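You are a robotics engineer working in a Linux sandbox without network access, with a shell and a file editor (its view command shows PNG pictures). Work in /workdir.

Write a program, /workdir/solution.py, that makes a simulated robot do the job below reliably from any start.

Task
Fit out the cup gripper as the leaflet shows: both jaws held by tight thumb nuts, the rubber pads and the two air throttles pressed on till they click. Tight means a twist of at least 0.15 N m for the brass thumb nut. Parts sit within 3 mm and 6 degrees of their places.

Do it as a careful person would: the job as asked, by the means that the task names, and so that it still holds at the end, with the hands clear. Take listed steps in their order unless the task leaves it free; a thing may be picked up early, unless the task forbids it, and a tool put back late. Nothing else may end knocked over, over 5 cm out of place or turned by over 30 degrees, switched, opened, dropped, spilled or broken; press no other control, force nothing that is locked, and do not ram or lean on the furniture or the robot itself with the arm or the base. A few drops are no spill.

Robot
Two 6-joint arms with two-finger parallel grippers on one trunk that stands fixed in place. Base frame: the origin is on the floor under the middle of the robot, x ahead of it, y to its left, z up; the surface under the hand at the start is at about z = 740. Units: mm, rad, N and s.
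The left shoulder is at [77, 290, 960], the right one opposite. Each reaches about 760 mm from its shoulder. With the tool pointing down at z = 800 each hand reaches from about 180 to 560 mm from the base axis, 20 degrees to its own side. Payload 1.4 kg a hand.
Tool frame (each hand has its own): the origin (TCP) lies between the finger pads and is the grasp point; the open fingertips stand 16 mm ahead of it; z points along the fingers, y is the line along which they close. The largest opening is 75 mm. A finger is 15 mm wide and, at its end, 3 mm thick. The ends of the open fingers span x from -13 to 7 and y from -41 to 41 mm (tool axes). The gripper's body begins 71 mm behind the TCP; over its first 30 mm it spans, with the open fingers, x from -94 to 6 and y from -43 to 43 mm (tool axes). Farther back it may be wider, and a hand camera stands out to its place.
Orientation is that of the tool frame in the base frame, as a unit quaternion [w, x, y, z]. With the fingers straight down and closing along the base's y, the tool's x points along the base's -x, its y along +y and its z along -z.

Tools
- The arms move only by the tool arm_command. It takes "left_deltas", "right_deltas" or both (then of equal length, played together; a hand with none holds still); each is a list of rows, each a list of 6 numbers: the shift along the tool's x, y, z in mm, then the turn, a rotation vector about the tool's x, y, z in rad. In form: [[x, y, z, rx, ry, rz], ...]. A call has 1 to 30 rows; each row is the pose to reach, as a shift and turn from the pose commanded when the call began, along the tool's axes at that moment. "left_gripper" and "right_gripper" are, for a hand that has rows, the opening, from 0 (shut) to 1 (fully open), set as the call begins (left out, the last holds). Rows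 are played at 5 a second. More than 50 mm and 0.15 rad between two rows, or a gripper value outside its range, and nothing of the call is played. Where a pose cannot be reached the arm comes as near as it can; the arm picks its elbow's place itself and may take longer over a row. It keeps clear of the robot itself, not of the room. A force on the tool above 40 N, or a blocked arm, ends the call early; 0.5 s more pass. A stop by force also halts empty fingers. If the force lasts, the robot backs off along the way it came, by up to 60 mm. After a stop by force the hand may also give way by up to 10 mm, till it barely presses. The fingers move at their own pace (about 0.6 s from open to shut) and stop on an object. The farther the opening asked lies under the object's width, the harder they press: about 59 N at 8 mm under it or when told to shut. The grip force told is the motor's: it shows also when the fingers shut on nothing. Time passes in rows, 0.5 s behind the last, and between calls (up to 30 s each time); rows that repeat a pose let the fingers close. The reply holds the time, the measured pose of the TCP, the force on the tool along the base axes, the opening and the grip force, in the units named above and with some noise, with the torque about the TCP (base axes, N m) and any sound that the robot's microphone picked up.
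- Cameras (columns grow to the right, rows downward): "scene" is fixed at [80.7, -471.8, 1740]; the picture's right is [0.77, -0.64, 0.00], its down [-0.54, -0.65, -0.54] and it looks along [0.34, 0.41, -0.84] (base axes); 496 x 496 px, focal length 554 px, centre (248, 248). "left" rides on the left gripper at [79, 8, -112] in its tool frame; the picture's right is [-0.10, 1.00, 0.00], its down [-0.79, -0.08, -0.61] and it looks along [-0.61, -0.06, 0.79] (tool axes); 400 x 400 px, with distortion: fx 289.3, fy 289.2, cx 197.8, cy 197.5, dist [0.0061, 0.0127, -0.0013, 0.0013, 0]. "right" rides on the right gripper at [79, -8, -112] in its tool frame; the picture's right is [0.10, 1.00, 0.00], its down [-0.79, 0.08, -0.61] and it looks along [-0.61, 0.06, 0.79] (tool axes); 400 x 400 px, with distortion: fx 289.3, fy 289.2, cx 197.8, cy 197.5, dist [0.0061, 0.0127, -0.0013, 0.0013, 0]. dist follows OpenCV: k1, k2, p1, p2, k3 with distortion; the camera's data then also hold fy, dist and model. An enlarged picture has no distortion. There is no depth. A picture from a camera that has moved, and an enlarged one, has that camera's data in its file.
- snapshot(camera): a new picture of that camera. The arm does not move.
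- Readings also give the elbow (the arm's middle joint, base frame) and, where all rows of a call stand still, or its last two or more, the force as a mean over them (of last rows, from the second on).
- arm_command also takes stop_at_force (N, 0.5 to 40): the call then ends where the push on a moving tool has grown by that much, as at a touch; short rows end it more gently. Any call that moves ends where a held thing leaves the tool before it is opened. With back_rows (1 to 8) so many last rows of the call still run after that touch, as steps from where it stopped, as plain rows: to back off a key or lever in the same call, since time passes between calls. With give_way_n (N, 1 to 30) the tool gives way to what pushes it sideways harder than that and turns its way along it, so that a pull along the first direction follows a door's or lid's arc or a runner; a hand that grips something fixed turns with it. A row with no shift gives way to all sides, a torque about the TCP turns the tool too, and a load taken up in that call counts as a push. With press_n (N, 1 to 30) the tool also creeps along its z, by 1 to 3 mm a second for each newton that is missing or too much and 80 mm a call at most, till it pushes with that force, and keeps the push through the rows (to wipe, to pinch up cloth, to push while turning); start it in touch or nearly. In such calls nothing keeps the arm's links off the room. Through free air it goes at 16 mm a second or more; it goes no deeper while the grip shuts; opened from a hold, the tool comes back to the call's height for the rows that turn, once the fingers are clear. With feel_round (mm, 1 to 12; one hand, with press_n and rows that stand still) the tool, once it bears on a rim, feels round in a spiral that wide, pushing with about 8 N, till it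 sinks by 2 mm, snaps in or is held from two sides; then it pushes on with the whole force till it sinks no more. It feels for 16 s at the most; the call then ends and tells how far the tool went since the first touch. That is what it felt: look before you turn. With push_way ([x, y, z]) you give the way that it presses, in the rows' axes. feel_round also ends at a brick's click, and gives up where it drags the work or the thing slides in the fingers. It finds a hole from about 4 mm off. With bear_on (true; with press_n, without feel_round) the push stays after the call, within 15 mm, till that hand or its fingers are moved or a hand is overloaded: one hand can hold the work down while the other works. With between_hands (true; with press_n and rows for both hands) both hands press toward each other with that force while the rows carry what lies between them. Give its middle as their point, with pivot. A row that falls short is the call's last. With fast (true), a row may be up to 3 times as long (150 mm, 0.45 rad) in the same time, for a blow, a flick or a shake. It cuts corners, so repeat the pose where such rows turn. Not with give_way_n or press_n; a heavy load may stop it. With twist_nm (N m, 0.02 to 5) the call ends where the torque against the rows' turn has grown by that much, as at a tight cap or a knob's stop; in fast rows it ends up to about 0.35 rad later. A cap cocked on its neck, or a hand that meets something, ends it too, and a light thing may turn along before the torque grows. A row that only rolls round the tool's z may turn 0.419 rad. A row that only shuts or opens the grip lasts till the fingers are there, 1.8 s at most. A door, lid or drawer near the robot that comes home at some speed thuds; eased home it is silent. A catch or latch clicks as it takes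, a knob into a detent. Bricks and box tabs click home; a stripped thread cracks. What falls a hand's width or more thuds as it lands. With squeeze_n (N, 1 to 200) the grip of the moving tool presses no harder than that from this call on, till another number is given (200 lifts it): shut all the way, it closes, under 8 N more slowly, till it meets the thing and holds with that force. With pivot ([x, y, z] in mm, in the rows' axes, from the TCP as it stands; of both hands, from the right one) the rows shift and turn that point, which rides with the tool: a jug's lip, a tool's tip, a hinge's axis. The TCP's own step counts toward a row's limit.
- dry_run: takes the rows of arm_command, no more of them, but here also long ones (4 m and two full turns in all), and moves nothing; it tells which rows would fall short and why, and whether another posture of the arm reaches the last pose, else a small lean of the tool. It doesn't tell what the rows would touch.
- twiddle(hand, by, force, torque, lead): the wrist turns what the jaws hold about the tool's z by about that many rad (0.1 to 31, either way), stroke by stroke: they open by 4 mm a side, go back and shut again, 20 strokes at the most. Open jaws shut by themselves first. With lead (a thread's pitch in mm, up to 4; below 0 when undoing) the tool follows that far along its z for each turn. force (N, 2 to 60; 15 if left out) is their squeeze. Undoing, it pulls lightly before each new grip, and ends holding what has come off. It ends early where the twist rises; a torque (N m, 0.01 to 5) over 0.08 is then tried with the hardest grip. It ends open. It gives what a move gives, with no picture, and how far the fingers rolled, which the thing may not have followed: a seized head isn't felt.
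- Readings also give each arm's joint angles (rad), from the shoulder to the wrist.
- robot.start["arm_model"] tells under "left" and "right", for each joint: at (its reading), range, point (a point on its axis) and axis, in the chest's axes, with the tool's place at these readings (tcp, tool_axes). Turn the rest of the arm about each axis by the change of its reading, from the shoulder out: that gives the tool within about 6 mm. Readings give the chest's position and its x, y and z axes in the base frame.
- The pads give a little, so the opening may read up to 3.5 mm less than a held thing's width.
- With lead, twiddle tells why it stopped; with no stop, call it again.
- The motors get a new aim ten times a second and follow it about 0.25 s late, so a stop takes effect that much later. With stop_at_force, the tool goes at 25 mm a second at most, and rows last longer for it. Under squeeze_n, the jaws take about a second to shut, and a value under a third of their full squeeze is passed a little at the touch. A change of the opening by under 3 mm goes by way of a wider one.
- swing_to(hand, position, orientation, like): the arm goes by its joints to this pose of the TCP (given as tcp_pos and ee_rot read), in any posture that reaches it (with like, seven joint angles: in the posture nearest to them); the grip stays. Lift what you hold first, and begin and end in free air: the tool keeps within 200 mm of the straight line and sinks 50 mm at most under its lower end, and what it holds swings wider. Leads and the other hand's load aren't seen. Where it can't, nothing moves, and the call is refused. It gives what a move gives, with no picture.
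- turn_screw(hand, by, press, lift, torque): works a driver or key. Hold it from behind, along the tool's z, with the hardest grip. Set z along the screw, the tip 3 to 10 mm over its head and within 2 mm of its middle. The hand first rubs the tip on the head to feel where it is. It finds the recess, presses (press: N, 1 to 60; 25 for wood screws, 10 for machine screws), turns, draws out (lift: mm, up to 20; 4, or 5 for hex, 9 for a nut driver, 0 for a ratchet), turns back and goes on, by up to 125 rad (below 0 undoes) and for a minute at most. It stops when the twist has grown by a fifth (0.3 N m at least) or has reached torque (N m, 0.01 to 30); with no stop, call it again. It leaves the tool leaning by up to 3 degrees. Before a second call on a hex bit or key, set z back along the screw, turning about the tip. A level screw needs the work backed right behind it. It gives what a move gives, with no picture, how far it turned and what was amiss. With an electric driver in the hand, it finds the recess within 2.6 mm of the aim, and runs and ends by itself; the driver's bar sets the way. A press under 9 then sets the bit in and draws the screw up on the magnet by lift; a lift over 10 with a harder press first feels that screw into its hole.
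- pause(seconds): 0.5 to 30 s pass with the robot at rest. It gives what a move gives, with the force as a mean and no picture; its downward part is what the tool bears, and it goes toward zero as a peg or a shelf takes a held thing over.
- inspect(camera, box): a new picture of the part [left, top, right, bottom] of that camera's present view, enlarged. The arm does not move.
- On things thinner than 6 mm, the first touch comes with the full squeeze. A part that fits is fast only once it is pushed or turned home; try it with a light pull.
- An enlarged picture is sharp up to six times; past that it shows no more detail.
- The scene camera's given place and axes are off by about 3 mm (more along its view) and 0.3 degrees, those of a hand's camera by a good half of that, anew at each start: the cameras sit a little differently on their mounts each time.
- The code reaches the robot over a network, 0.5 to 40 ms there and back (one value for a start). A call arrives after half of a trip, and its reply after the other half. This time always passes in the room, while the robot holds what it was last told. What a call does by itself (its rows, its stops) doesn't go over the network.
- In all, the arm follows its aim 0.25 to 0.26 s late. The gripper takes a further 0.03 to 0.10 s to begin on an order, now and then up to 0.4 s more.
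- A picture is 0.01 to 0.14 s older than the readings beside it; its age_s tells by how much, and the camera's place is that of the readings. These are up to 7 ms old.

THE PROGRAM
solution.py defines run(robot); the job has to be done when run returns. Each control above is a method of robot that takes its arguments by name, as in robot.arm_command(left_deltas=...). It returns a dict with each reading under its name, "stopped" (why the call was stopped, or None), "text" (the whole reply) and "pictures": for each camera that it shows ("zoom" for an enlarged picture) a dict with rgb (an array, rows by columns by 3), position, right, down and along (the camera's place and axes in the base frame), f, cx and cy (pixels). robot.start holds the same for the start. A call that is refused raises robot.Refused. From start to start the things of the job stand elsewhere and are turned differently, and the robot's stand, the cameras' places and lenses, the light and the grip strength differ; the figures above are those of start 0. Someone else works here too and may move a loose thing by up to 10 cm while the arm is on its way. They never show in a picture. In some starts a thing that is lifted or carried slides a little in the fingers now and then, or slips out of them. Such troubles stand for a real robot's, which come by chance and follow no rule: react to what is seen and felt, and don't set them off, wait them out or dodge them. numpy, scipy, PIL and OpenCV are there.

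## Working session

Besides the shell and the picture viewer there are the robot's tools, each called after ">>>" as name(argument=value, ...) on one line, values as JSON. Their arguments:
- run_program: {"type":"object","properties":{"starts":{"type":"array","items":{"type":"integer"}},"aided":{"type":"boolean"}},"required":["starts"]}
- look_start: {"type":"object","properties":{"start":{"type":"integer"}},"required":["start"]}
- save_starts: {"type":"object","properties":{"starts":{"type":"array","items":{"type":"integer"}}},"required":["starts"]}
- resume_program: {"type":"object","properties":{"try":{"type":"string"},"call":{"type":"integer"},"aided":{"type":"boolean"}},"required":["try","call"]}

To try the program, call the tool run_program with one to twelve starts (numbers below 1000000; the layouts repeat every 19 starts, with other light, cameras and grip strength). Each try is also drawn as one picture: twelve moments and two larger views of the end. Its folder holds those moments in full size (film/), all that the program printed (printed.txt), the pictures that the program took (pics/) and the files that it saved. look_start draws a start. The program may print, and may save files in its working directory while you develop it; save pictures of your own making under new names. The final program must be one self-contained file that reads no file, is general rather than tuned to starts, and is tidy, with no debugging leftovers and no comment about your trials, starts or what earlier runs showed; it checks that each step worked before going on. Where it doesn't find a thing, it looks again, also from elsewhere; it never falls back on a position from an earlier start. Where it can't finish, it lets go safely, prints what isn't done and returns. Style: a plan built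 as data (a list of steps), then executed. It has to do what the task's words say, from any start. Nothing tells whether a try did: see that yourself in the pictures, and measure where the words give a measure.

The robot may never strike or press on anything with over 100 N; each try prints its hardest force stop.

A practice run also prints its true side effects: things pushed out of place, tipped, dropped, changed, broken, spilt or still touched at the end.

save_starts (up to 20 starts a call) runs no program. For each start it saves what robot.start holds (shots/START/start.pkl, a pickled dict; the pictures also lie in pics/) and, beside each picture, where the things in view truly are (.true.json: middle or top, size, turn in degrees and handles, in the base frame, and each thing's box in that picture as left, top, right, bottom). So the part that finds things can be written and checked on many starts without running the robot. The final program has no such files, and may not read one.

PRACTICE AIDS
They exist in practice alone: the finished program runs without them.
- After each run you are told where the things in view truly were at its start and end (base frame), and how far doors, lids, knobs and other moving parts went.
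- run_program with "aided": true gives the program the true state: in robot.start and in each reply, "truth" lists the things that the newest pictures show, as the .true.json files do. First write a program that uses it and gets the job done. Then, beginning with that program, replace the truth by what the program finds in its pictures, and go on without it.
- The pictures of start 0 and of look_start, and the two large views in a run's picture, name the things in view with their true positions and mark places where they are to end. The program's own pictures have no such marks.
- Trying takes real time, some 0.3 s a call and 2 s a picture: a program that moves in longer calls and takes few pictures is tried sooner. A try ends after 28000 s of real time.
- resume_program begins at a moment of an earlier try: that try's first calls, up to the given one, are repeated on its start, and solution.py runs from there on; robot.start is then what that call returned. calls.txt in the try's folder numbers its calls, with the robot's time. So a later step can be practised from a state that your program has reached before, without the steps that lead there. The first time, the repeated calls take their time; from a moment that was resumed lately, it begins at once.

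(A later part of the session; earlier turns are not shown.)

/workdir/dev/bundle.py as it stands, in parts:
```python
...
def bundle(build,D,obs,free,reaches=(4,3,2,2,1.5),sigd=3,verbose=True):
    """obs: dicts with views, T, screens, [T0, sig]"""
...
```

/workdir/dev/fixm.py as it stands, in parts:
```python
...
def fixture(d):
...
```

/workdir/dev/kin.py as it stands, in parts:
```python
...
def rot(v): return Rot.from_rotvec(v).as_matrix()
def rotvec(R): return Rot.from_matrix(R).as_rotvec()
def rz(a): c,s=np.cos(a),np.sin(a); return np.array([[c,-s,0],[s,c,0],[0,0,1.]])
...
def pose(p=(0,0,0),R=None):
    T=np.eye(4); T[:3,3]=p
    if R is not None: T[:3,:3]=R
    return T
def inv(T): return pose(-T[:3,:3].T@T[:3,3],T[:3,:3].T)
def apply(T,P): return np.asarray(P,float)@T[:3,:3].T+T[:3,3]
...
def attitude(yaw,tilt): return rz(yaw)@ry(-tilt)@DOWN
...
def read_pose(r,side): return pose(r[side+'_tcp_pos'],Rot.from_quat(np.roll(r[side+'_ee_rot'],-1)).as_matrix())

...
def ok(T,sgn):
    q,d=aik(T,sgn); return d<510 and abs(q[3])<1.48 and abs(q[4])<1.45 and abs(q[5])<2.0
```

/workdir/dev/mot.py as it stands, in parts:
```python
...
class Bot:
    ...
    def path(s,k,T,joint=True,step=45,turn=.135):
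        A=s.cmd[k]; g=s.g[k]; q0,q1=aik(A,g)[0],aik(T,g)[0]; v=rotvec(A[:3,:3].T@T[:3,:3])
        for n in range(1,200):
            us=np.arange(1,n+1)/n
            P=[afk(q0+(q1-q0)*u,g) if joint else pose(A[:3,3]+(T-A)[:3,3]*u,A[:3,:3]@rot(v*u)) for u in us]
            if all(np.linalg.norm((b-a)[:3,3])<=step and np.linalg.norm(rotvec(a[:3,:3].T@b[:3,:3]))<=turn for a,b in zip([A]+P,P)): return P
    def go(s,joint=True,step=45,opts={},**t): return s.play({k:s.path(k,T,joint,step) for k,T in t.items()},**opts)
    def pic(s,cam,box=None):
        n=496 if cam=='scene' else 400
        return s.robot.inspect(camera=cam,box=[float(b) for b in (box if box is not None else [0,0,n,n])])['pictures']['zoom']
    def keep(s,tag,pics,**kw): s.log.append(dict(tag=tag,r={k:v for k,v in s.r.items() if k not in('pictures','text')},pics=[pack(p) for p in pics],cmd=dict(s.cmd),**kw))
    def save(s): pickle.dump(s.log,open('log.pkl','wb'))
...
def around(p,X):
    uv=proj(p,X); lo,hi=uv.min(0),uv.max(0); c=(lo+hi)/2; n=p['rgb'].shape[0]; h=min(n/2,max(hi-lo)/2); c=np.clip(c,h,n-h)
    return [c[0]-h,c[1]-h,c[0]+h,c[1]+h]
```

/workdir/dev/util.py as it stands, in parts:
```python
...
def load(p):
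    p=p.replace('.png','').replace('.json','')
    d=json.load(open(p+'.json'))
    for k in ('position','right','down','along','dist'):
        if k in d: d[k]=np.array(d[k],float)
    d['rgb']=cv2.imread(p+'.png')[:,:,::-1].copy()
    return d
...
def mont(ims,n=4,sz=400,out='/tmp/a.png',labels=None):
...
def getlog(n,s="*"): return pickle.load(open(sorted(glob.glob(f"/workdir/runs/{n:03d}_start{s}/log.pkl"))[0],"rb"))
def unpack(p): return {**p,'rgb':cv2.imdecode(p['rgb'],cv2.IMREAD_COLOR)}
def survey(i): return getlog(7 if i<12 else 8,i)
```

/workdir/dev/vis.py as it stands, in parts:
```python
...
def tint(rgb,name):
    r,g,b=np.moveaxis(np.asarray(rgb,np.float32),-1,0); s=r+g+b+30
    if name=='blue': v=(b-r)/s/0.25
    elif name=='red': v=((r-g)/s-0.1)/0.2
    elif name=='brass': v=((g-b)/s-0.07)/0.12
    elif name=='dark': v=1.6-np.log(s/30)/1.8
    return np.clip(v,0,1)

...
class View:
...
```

View /tmp/a.png

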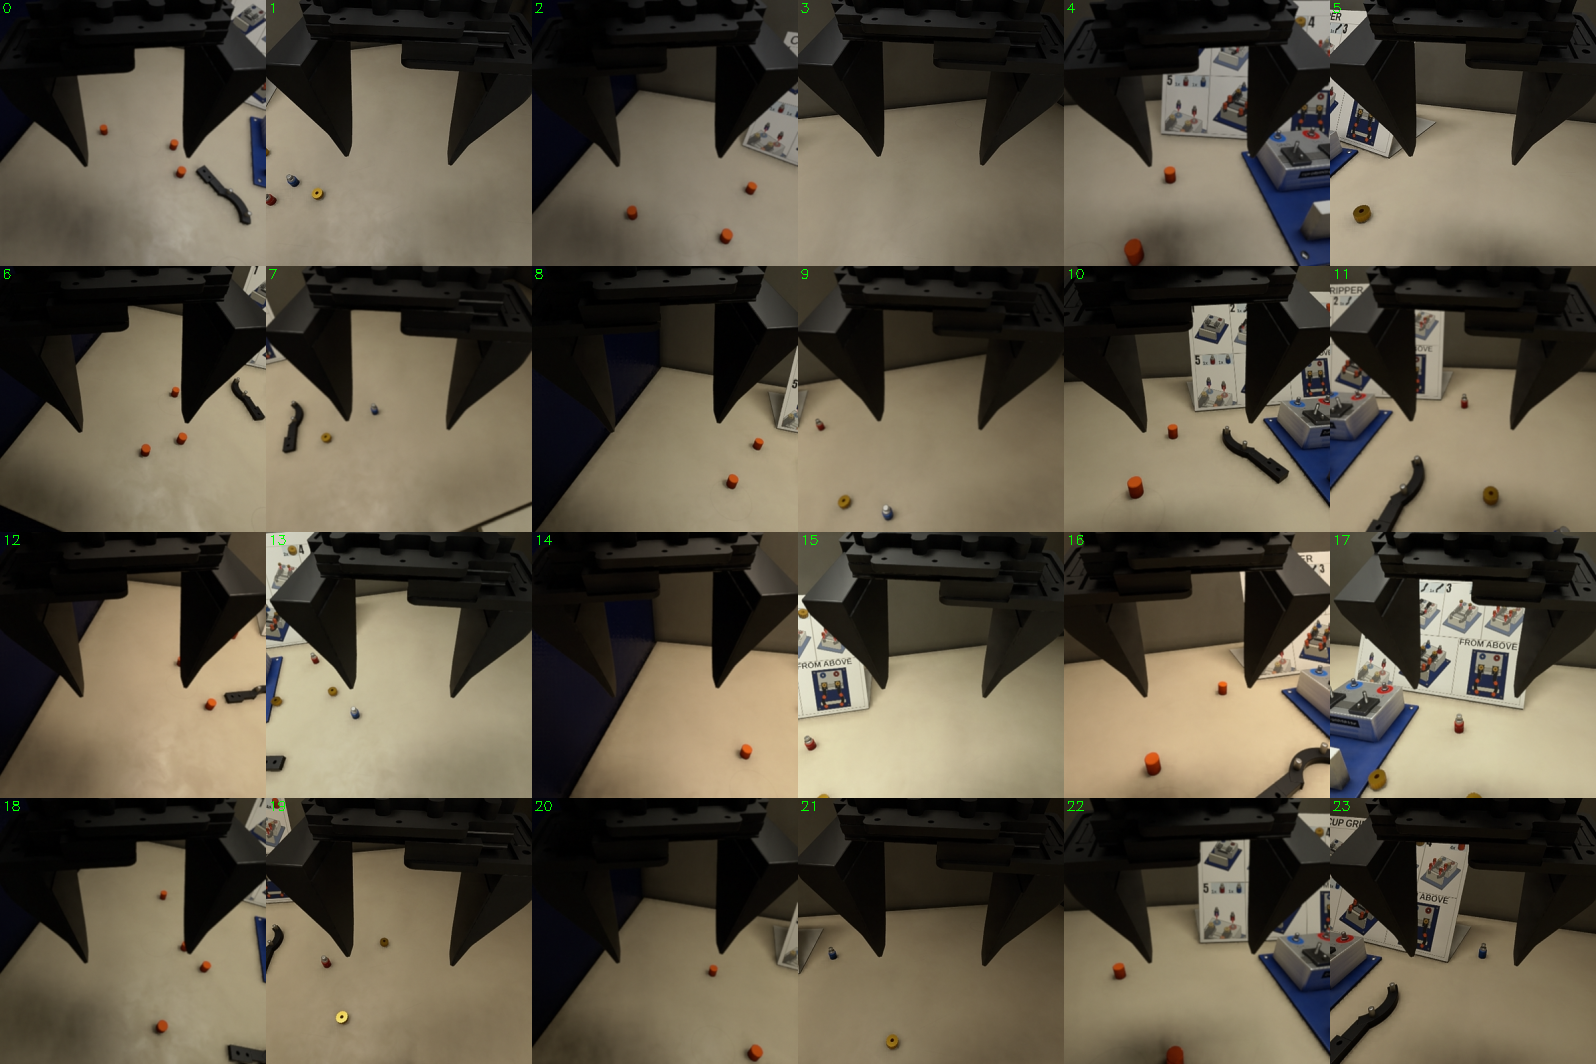

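```bash
cd /workdir; cat > /tmp/t.py <<'E'
import sys; sys.path.insert(0,'dev')
from util import *; from kin import *
for i in (2,10):
  for l in survey(i)[:6:1]:
    for k in ('left',):
        T=read_pose(l['r'],k); C=l['cmd'][k]; print(i,l['tag'],T[:3,3],C[:3,3],np.degrees(rotvec(T[:3,:3]@C[:3,:3].T)),l['r']['clock'],l['r']['left_joint angles'])
E
python3 /tmp/t.py
```

```text
2 scene [ 201.   481.8 1020.1] [ 200.    480.   1019.99] [-0.04  0.11 -0.04] 3.3 [-0.894, 0.017, 0.0, 1.649, 1.477, 1.573, -0.093]
2 left [ 280.1  392.8 1040. ] [ 290.    300.   1059.99] [ 0.18 -1.09 20.64] 4.8 [-0.394, 0.002, 0.0, 1.574, 1.496, 1.569, -0.035]
2 right [ 280.1  392.8 1040. ] [ 290.    300.   1059.99] [ 0.18 -1.09 20.64] 4.8 [-0.394, 0.002, 0.0, 1.574, 1.496, 1.569, -0.035]
2 left [ 421.   446.7 1038.3] [ 450.    300.   1059.99] [-0.05  0.82 20.39] 6.2 [-0.386, 0.407, 0.0, 1.086, 1.363, 1.564, -0.028]
2 right [ 421.   446.7 1038.3] [ 450.    300.   1059.99] [-0.05  0.82 20.39] 6.2 [-0.386, 0.407, 0.0, 1.086, 1.363, 1.564, -0.028]
2 left [484.8 267.5 925.5] [450.   110.   949.99] [ 0.19  1.52 20.81] 8.0 [0.073, 0.384, 0.0, 1.595, 0.74, 1.56, -0.01]
10 scene [ 201.3  479.6 1020.6] [ 200.    480.   1019.99] [-0.13  0.32 -0.45] 1.8 [-0.885, 0.016, 0.0, 1.649, 1.482, 1.573, -0.093]
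10 left [ 270.8  388.3 1039.3] [ 290.    300.   1059.99] [-0.28  1.11 20.39] 3.2 [-0.391, -0.002, 0.0, 1.585, 1.529, 1.569, -0.035]
10 right [ 270.8  388.3 1039.3] [ 290.    300.   1059.99] [-0.28  1.11 20.39] 3.2 [-0.391, -0.002, 0.0, 1.585, 1.529, 1.569, -0.035]
10 left [ 421.   447.9 1038.2] [ 450.    300.   1059.99] [ 0.03  1.05 20.63] 4.8 [-0.387, 0.412, 0.0, 1.079, 1.368, 1.566, -0.028]
10 right [ 421.   447.9 1038.2] [ 450.    300.   1059.99] [ 0.03  1.05 20.63] 4.8 [-0.387, 0.412, 0.0, 1.079, 1.368, 1.566, -0.028]
10 left [486.  266.5 925.9] [450.   110.   949.99] [-0.06  1.33 20.64] 6.6 [0.075, 0.384, 0.0, 1.593, 0.737, 1.559, -0.012]
```

```bash
cd /workdir; cat > /tmp/t.py <<'E'
import sys; sys.path.insert(0,'dev')
from util import *; from fixm import *; from bundle import *
D,_=pickle.load(open('/tmp/b1.pkl','rb'))
for k in ('pz','rz','bz','sz','studz','dowz','nipz','lz0','lz1'): D[k]+=7
D['dowr']=2.9
M=fixture(D)
def blobs(v,c,z):
    m=(tint(v.img,c)>.6).astype(np.uint8); m=cv2.morphologyEx(m,cv2.MORPH_CLOSE,np.ones((3,3),np.uint8))
    n,l,st,ce=cv2.connectedComponentsWithStats(m); out=[]
    for i in range(1,n):
        r=v.T[:3,:3]@np.r_[(ce[i]-v.c)/v.f,1]; t=(z-v.T[2,3])/r[2]; w=max(st[i,2:4])*t/v.f
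        if 18<w<45: out.append(v.T[:3,3]+t*r)
    return out
obs=[];ims=[]
for i in range(19):
    l=survey(i)[0]; v=View(unpack(l['pics'][1])); best=(None,0)
    for a in blobs(v,'red',798):
        for b in blobs(v,'blue',798):
            d=b-a
            if not 45<np.linalg.norm(d)<90: continue
            R=rz(np.arctan2(d[1],d[0])-np.pi/2); F=pose((a+b)/2-R@[77,0,58],R)
            T,q,n,_=fit([v],M,inv(v.T)@F,([15,15,3],[.003,.003,.2]),(25,20,14,10,6,4,3,2))
            if q>best[1]: best=(T,q)
    if best[0] is None or best[1]<.6: print(i,'none',best[1]); ims.append(v.rgb); continue
    F=v.T@best[0]; o=dict(views=[v],T=best[0],screens=[])
    o['T0']=inv(v.T)@pose([*F[:2,3],740],rz(rotvec(F[:3,:3])[2])); o['sig']=[100,100,3,.005,.005,1]
    d=bundle(fixture,D,[dict(o)],['px','py','sy','porty','disc','bx1','rx0','by'],(3,2,2),verbose=False)
    print(i,F[:3,3].round(),np.degrees(rotvec(F[:3,:3])).round(1),round(best[1],2),[round(float(d[k]-D[k]),1) for k in ['px','py','sy','porty','disc','bx1','rx0','by']])
    obs.append(o); o['i']=i; o['F']=F
    # top view in fixture frame
    s=View(unpack(l['pics'][0])); X,Y=np.meshgrid(np.arange(400,-400,-2),np.arange(400,-400,-2),indexing='ij')
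    im=s.at(s.px(apply(best[0],np.stack([X,Y,0*X],-1)))).astype(np.uint8); im[::50,::2]=(0,255,0); im[::2,::50]=(0,255,0); ims.append(im)
pickle.dump({o['i']:o['F'] for o in obs},open('dev/fixposes.pkl','wb'))
d=bundle(fixture,D,obs,[k for k in D if k not in('scx','scy','scr')],(3,3,2,2,2,1.5),verbose=False)
print({k:round(float(v),2) for k,v in d.items()})
mont(ims[:15],5,320)
E
time python3 /tmp/t.py
```

```text
0 [561.  12. 752.] [-0.  -0.2 -0.1] 0.92 [0.6, 0.3, 0.2, 0.2, -0.1, 0.7, -0.6, 0.5]
1 [558.  66. 744.] [-0.1  0.1  0.1] 0.82 [0.6, -0.2, 0.0, 0.1, -0.0, 0.1, -0.4, 0.5]
2 none 0.10652920962199312
3 [614.  25. 749.] [ 0.2 -0.2  0.1] 0.89 [0.4, 0.4, 0.1, 0.1, -0.0, -1.2, -0.6, 0.1]
4 [555. 121. 745.] [-0.1  0.  -0.3] 0.88 [0.4, 0.1, 0.1, 0.1, -0.1, -0.0, -0.5, 0.5]
5 [559.  15. 754.] [-0.1 -0.2  0.2] 0.9 [0.6, 0.4, 0.1, 0.1, 0.0, 0.7, -0.9, -0.1]
6 [560.  18. 748.] [0.1 0.  0. ] 0.84 [0.6, 0.1, 0.1, 0.2, -0.1, 0.4, -0.6, 0.5]
7 none 0.3
8 [561.  21. 746.] [ 0.  -0.2 -0.1] 0.93 [0.5, 0.2, 0.1, 0.1, 0.0, 0.5, -0.5, 0.4]
9 [554. -25. 744.] [0.2 0.  0.2] 0.76 [-0.7, 0.7, 0.4, 0.3, -0.1, -0.0, -0.1, 0.6]
10 [563.  18. 745.] [ 0.  -0.2 -0. ] 0.93 [0.5, 0.1, 0.1, 0.1, 0.0, 0.5, -0.4, 0.4]
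11 [554. -34. 751.] [0.  0.  0.2] 0.91 [0.7, 0.3, 0.2, 0.2, -0.0, 0.5, -0.7, 0.4]
12 [562.  63. 746.] [-0.1 -0.2  0.3] 0.84 [0.6, -0.1, 0.0, 0.0, 0.1, 0.1, -0.4, 0.3]
13 [562.  25. 752.] [-0.1 -0.1  0.1] 0.93 [0.8, 0.3, 0.2, 0.2, 0.0, 0.6, -0.6, 0.6]
14 [557.  15. 746.] [0.  0.  0.2] 0.84 [0.5, 0.1, 0.2, 0.1, -0.1, -0.5, -0.5, 0.7]
15 [562.  17. 752.] [-0.1 -0.1  0. ] 0.91 [0.6, 0.4, 0.1, 0.1, 0.0, 0.6, -0.4, -0.0]
16 [558.  26. 750.] [ 0.  -0.   0.2] 0.91 [0.6, 0.4, 0.1, 0.1, -0.0, 0.6, -0.3, -0.0]
17 none 0
18 [558.  19. 750.] [-0. -0. -0.] 0.88 [0.4, 0.4, 0.1, 0.1, -0.1, -1.1, -0.9, 0.2]
{'px': 107.19, 'py': 84.73, 'pz': 7.58, 'rx0': -80.38, 'rx1': -64.64, 'ry': 61.65, 'rz': 65.32, 'bx0': -2.59, 'bx1': 95.39, 'by': 59.88, 'bz': 58.13, 'sx0': 0.79, 'sx1': 39.39, 'sy': 33.03, 'sw': 14.81, 'sz': 65.84, 'stud': 25.56, 'studz': 86.21, 'dow': 8.54, 'dowz': 71.41, 'port': 77.51, 'porty': 33.03, 'disc': 14.72, 'nipr': 3.71, 'nipz': 73.01, 'studr': 2.92, 'dowr': 2.57, 'bb': 2.3, 'lw': 34.4, 'lz0': 36.18, 'lz1': 51.16, 'scx': 95.0, 'scy': 72.5, 'scr': 5.5}
real	0m12.361s
user	0m12.403s
sys	0m0.204s
```

View /tmp/a.png

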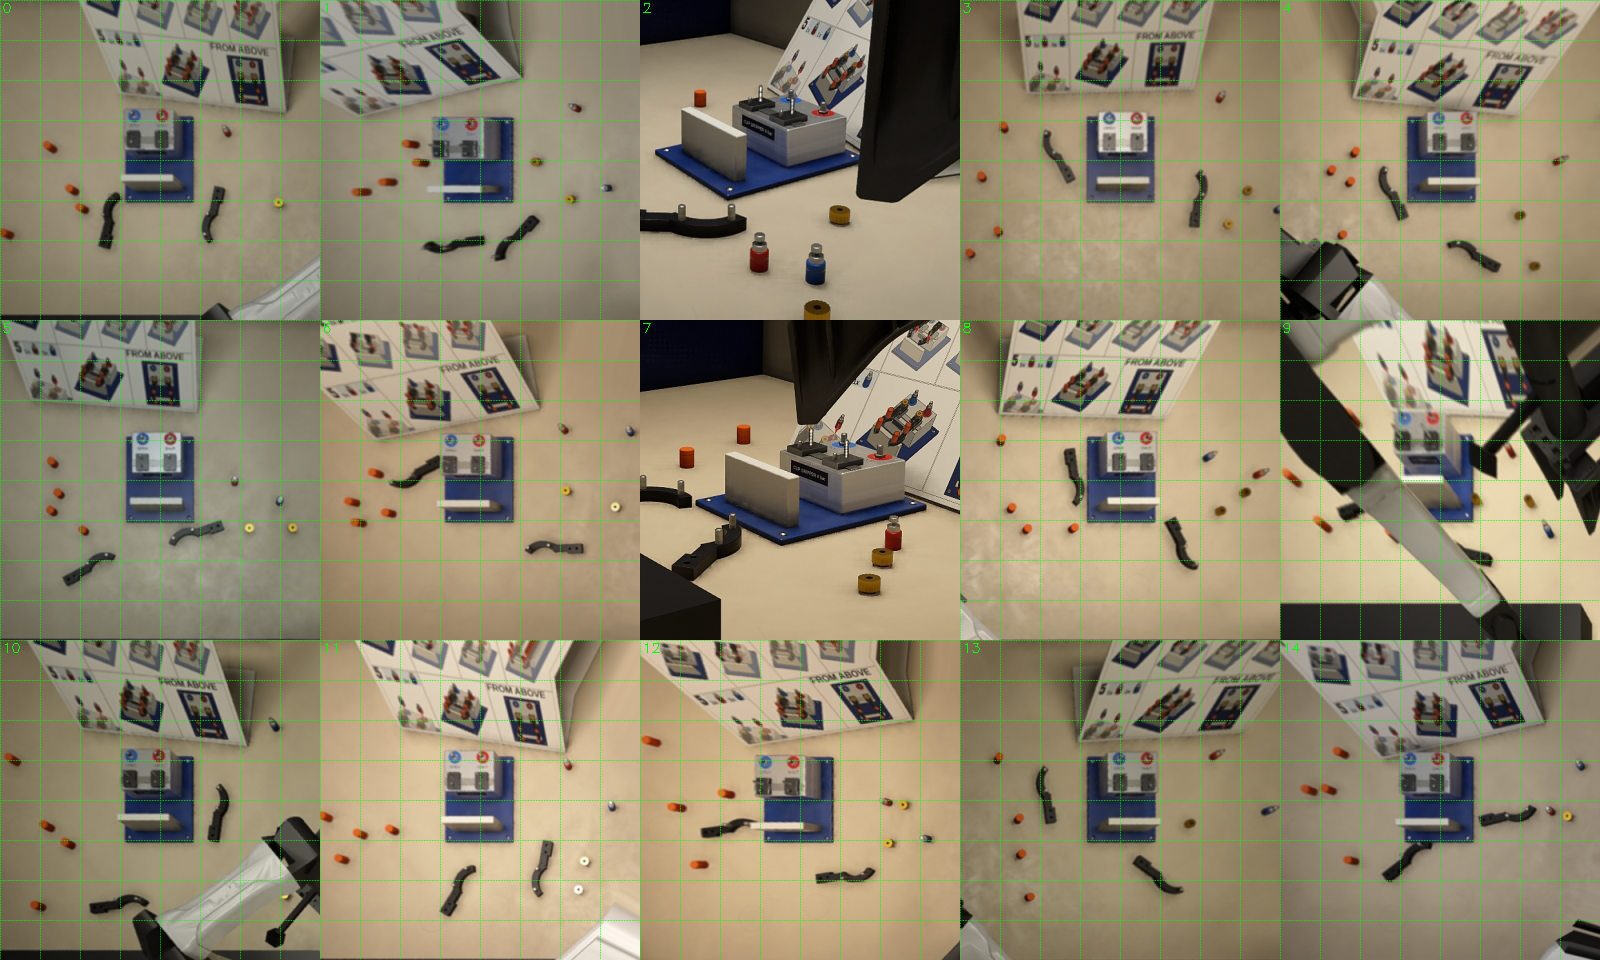

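```bash
cd /workdir; cat > /tmp/e.py <<'E'
def run(robot):
    b=Bot(robot)
    sc=robot.start['pictures']['scene']
    b.go(left=pose([250,450,980],attitude(.6,0)))
    P=np.array([400,-280,900.]); d=P+[0,0,90]-sc['position']; az=np.arctan2(d[1],d[0]); el=np.arctan2(-d[2],np.hypot(*d[:2]))
    for yaw,w in ((az-np.pi/2,1),(az,1),(az,.28)):
        R=rot(el*np.array([-np.sin(az),np.cos(az),0]))@attitude(yaw,0); T=pose(P,R); assert ok(T,-1)
        b.go(right=T,opts=dict(right_gripper=w)); b.r=robot.pause(seconds=.5)
        b.keep('hand',[b.pic('scene',around(sc,apply(T,[(x,y,z) for x in(-140,130) for y in (-90,90) for z in (-230,30)]))),b.pic('scene',around(sc,apply(T,[(x,y,z) for x in(-70,30) for y in (-60,60) for z in (-80,30)]))),b.pic('right')])
    things={(t['name'],tuple(t['centre'])) for t in robot.start['truth']['things']} if isinstance(robot.start['truth'],dict) else {(t['name'],tuple(t['centre'])) for t in robot.start['truth']}
    done=set()
    for name,c in sorted(things):
        if name in done: continue
        done.add(name); c=np.array(c); k='left' if c[1]>0 else 'right'; g=b.g[k]; base=np.arctan2(c[1]-300*g,c[0]-60)
        if k=='left': b.go(right=pose([300,-350,950],attitude(0,0.1)))
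        else: b.go(left=pose([300,350,950],attitude(0,0.1)))
        jaw='jaw' in name
        for yaw,tilt,h in ([(-1.2,0,90),(0,-.3,90),(1.2,0,90),(.7,.4,70),(-.7,.4,70),(0,.5,70)] if jaw else [(0,.2,30),(0,.4,25),(0,.6,22)]):
            R=attitude(base+yaw,tilt); v=R@[-79,0,140 if jaw else 120]; T=pose(c+v/v[2]*h,R)
            if not ok(T,g): print('skip',name,yaw,tilt); continue
            U=b.cmd[k].copy(); U[2,3]=max(U[2,3],850); V=T.copy(); V[2,3]=850
            if not ok(V,g): V[2,3]=810
            if not ok(U,g): U[2,3]=810
            if np.linalg.norm((U-V)[:2,3])>30: b.go(**{k:U}); b.go(**{k:V})
            b.go(opts={k+'_gripper':1},**{k:T})
            p=b.pic(k); s=62 if jaw else 19
            b.keep(name,[p,b.pic(k,around(p,[c+[x,y,z] for x in(-s,s) for y in (-s,s) for z in (-15,15)]))],side=k,c=c)
        U=b.cmd[k].copy(); U[2,3]=860; U[0,3]-=30; b.go(**{k:U})
    b.go(right=pose([330,-330,900],attitude(0,0)),left=pose([330,480,900],attitude(0,0)))
    for w in (1,.6,.28,0):
        b.go(opts=dict(left_gripper=w,right_gripper=w),**b.cmd); b.r=robot.pause(seconds=.5)
        for k in b.g: b.keep('fingers',[b.pic(k),b.pic(k,[100,100,300,300])],side=k)
    b.save()
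E
cat dev/kin.py dev/mot.py /tmp/e.py > solution.py
```

```text
(no output)
```

>>> run_program(starts=[19], aided=true)

```text
start 19: the program ran to its end; ended at 98 s after 149 calls; force stops 0; side effects: none; picture: runs/009_start19/film.png
truly, at the start (base frame, mm): left gripper jaw middle [423.0, -113.0, 755.0], turned -101.0 degrees; right gripper jaw middle [410.0, 144.0, 755.0], turned 75.0 degrees; brass thumb nut middle [451.0, -280.0, 747.0], turned 2.0 degrees; brass thumb nut middle [475.0, -397.0, 747.0], turned 121.0 degrees; rubber grip pad middle [374.0, 396.0, 752.0], turned -85.0 degrees; rubber grip pad middle [436.0, 208.0, 752.0], turned -123.0 degrees; rubber grip pad middle [483.0, 233.0, 752.0], turned -88.0 degrees; rubber grip pad middle [589.0, 288.0, 752.0], turned 114.0 degrees; blue air throttle middle [556.0, -444.0, 757.0], turned -81.0 degrees; red air throttle middle [629.0, -151.0, 757.0], turned -8.0 degrees
truly, at the end (base frame, mm): left gripper jaw middle [423.0, -113.0, 755.0], turned -101.0 degrees; right gripper jaw middle [410.0, 144.0, 755.0], turned 75.0 degrees; brass thumb nut middle [451.0, -280.0, 747.0], turned 2.0 degrees; brass thumb nut middle [475.0, -397.0, 747.0], turned 121.0 degrees; rubber grip pad middle [374.0, 396.0, 752.0], turned -85.0 degrees; rubber grip pad middle [436.0, 208.0, 752.0], turned -123.0 degrees; rubber grip pad middle [483.0, 233.0, 752.0], turned -88.0 degrees; rubber grip pad middle [589.0, 288.0, 752.0], turned 114.0 degrees; blue air throttle middle [556.0, -444.0, 757.0], turned -81.0 degrees; red air throttle middle [629.0, -151.0, 757.0], turned -8.0 degrees
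skip left gripper jaw 0 -0.3
skip red air throttle 0 0.2
```

```bash
cd /workdir; cat > /tmp/t.py <<'E'
import sys; sys.path.insert(0,'dev')
from util import *; from vis import *
L=getlog(9); ims=[]
def plane(v,T,ax,a0,a1,z0,z1,off,step,n=760):
    A,Z=np.meshgrid(np.linspace(a0,a1,n),np.linspace(z0,z1,n)); P=np.zeros(A.shape+(3,)); P[...,ax]=A; P[...,1-ax]=off; P[...,2]=Z
    im=(255*(v.at(v.px(apply(T,P)))/255)**.5).astype(np.uint8)
    for a in range(-400,400,step):
        if a0<a<a1: c=int((a-a0)/(a1-a0)*(n-1)); im[::4,c]=(0,255,0); cv2.putText(im,str(a),(c,n-5),0,.4,(255,255,0),1)
        if z0<a<z1: c=int((a-z0)/(z1-z0)*(n-1)); im[c,::4]=(0,255,0); cv2.putText(im,str(a),(2,c),0,.4,(255,255,0),1)
    return im
for i,j,a in ((0,0,(0,-160,140,-260,40,0,20)),(0,1,(0,-85,35,-90,30,-37.5,10)),(1,0,(1,-120,120,-210,30,0,20)),(2,1,(1,-60,60,-90,30,0,10))):
    v=View(unpack(L[i]['pics'][j])); ims.append(plane(v,inv(v.T)@read_pose(L[i]['r'],'right'),*a))
mont(ims,2,760)
mont([(255*(unpack(l['pics'][1])['rgb'][::-1,::-1]/255)**.7).astype(np.uint8) for l in L[3:] if l['tag']!='fingers'],6,266,'/tmp/b.png')
E
python3 /tmp/t.py
```

```text
(no output)
```

View /tmp/a.png

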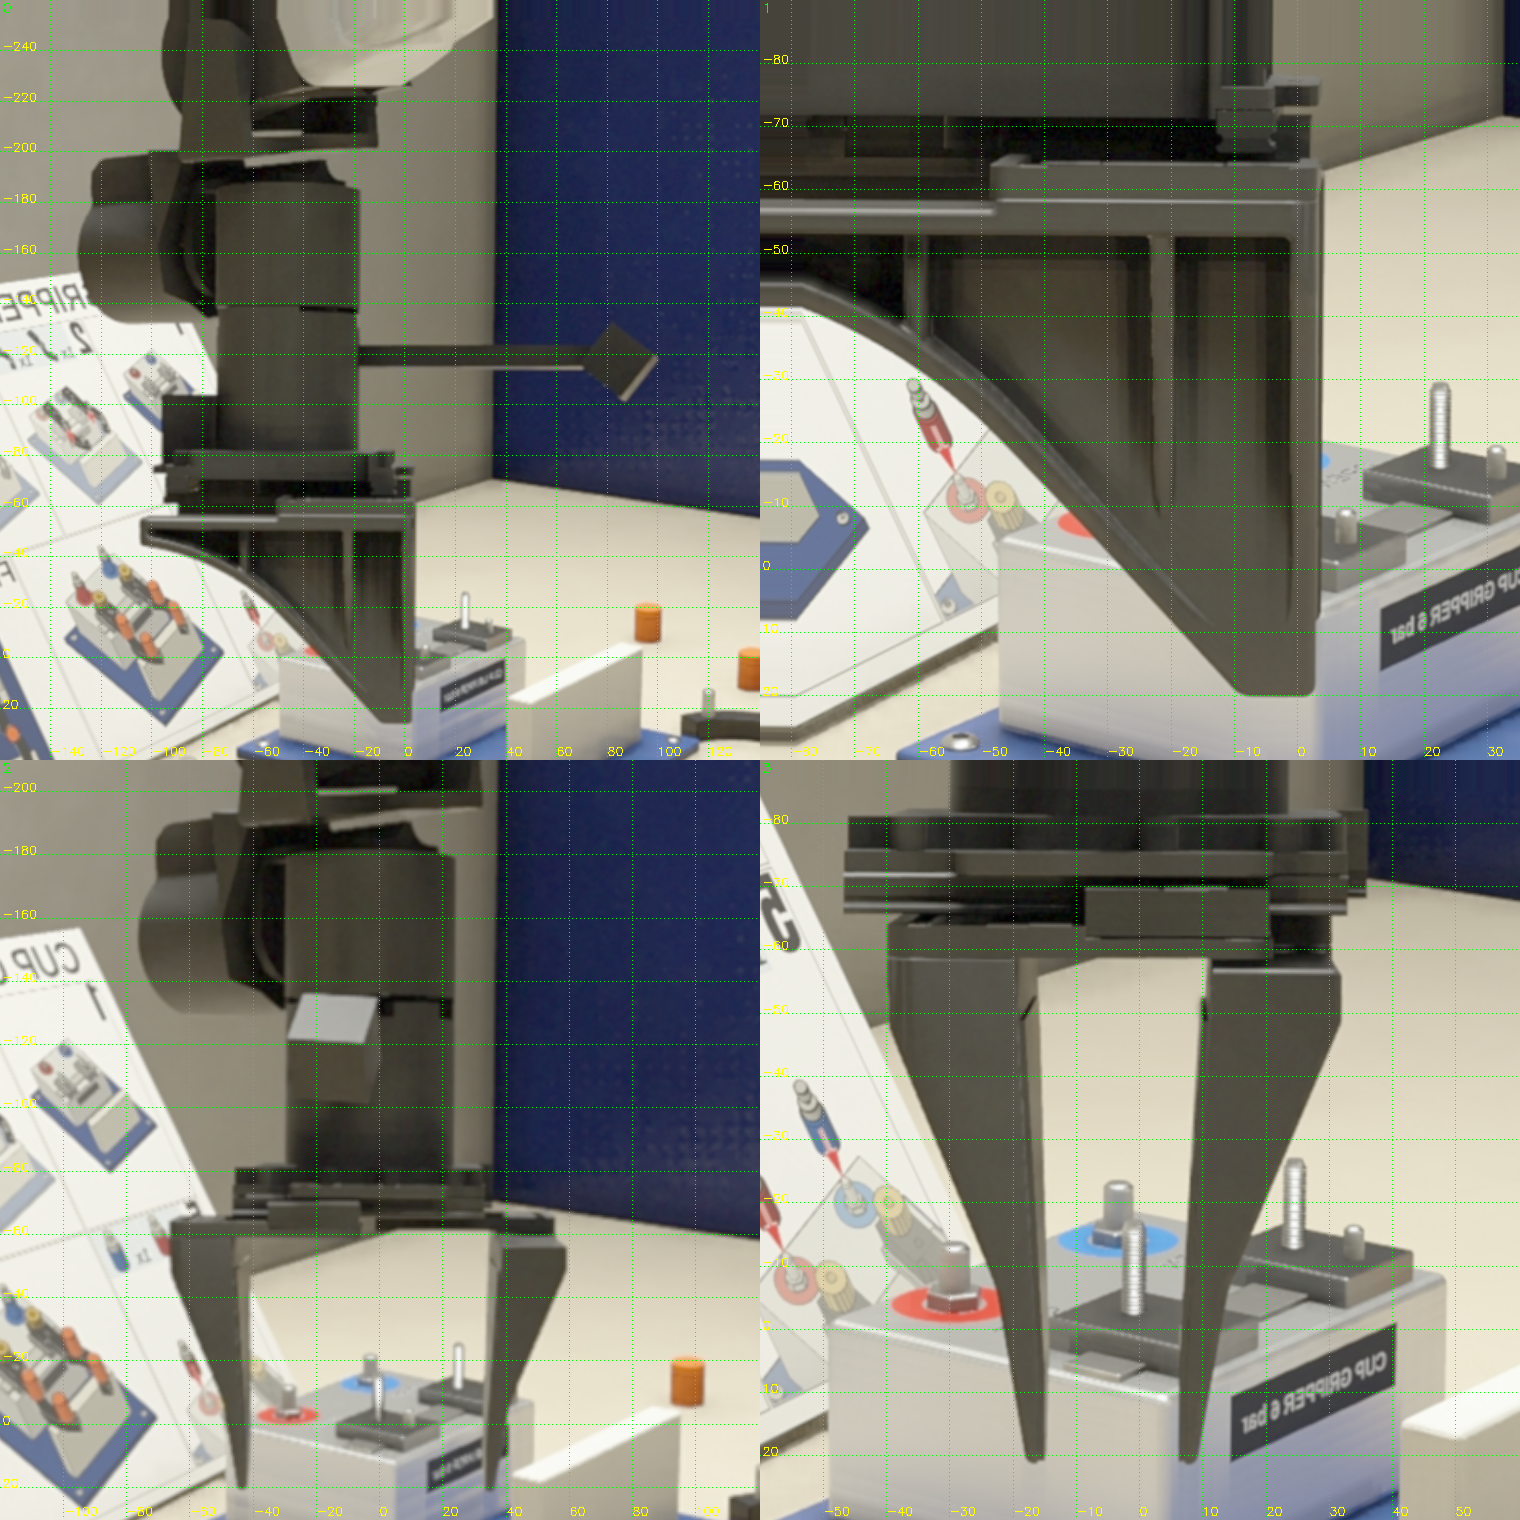

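View /tmp/b.png

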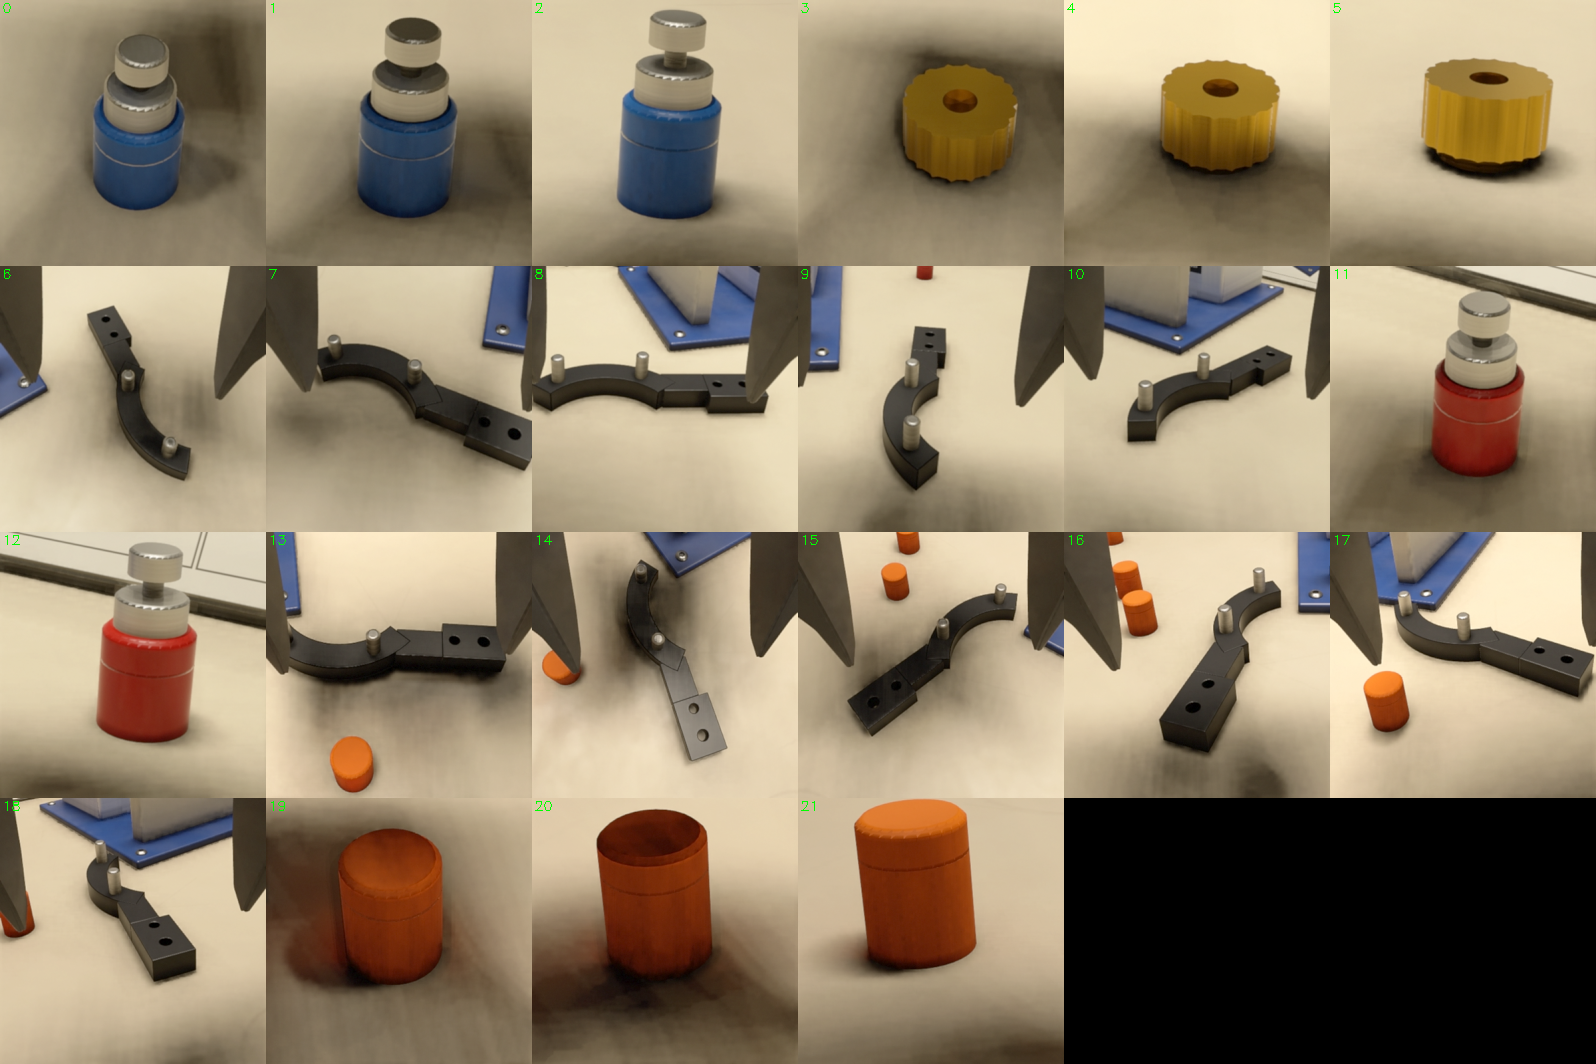

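```bash
cd /workdir; cat > /tmp/t.py <<'E'
import sys; sys.path.insert(0,'dev')
from util import *; from vis import *
L=getlog(9); ims=[]
for i in (14,13):
    l=L[3+i]; v=View(unpack(l['pics'][1])); T=inv(v.T)@pose([410,144,740],rz(np.radians(75+90)))
    X,Y=np.meshgrid(np.arange(-90,90,.125),np.arange(30,-30,-.125))
    im=(255*(v.at(v.px(apply(T,np.stack([X,Y,0*X+14],-1))))/255)**.5).astype(np.uint8); im[::80,::4]=(0,255,0); im[::4,::80]=(0,255,0); ims.append(im)
cv2.imwrite('/tmp/a.png',np.vstack(ims)[:,:,::-1])
E
python3 /tmp/t.py
```

```text
(no output)
```

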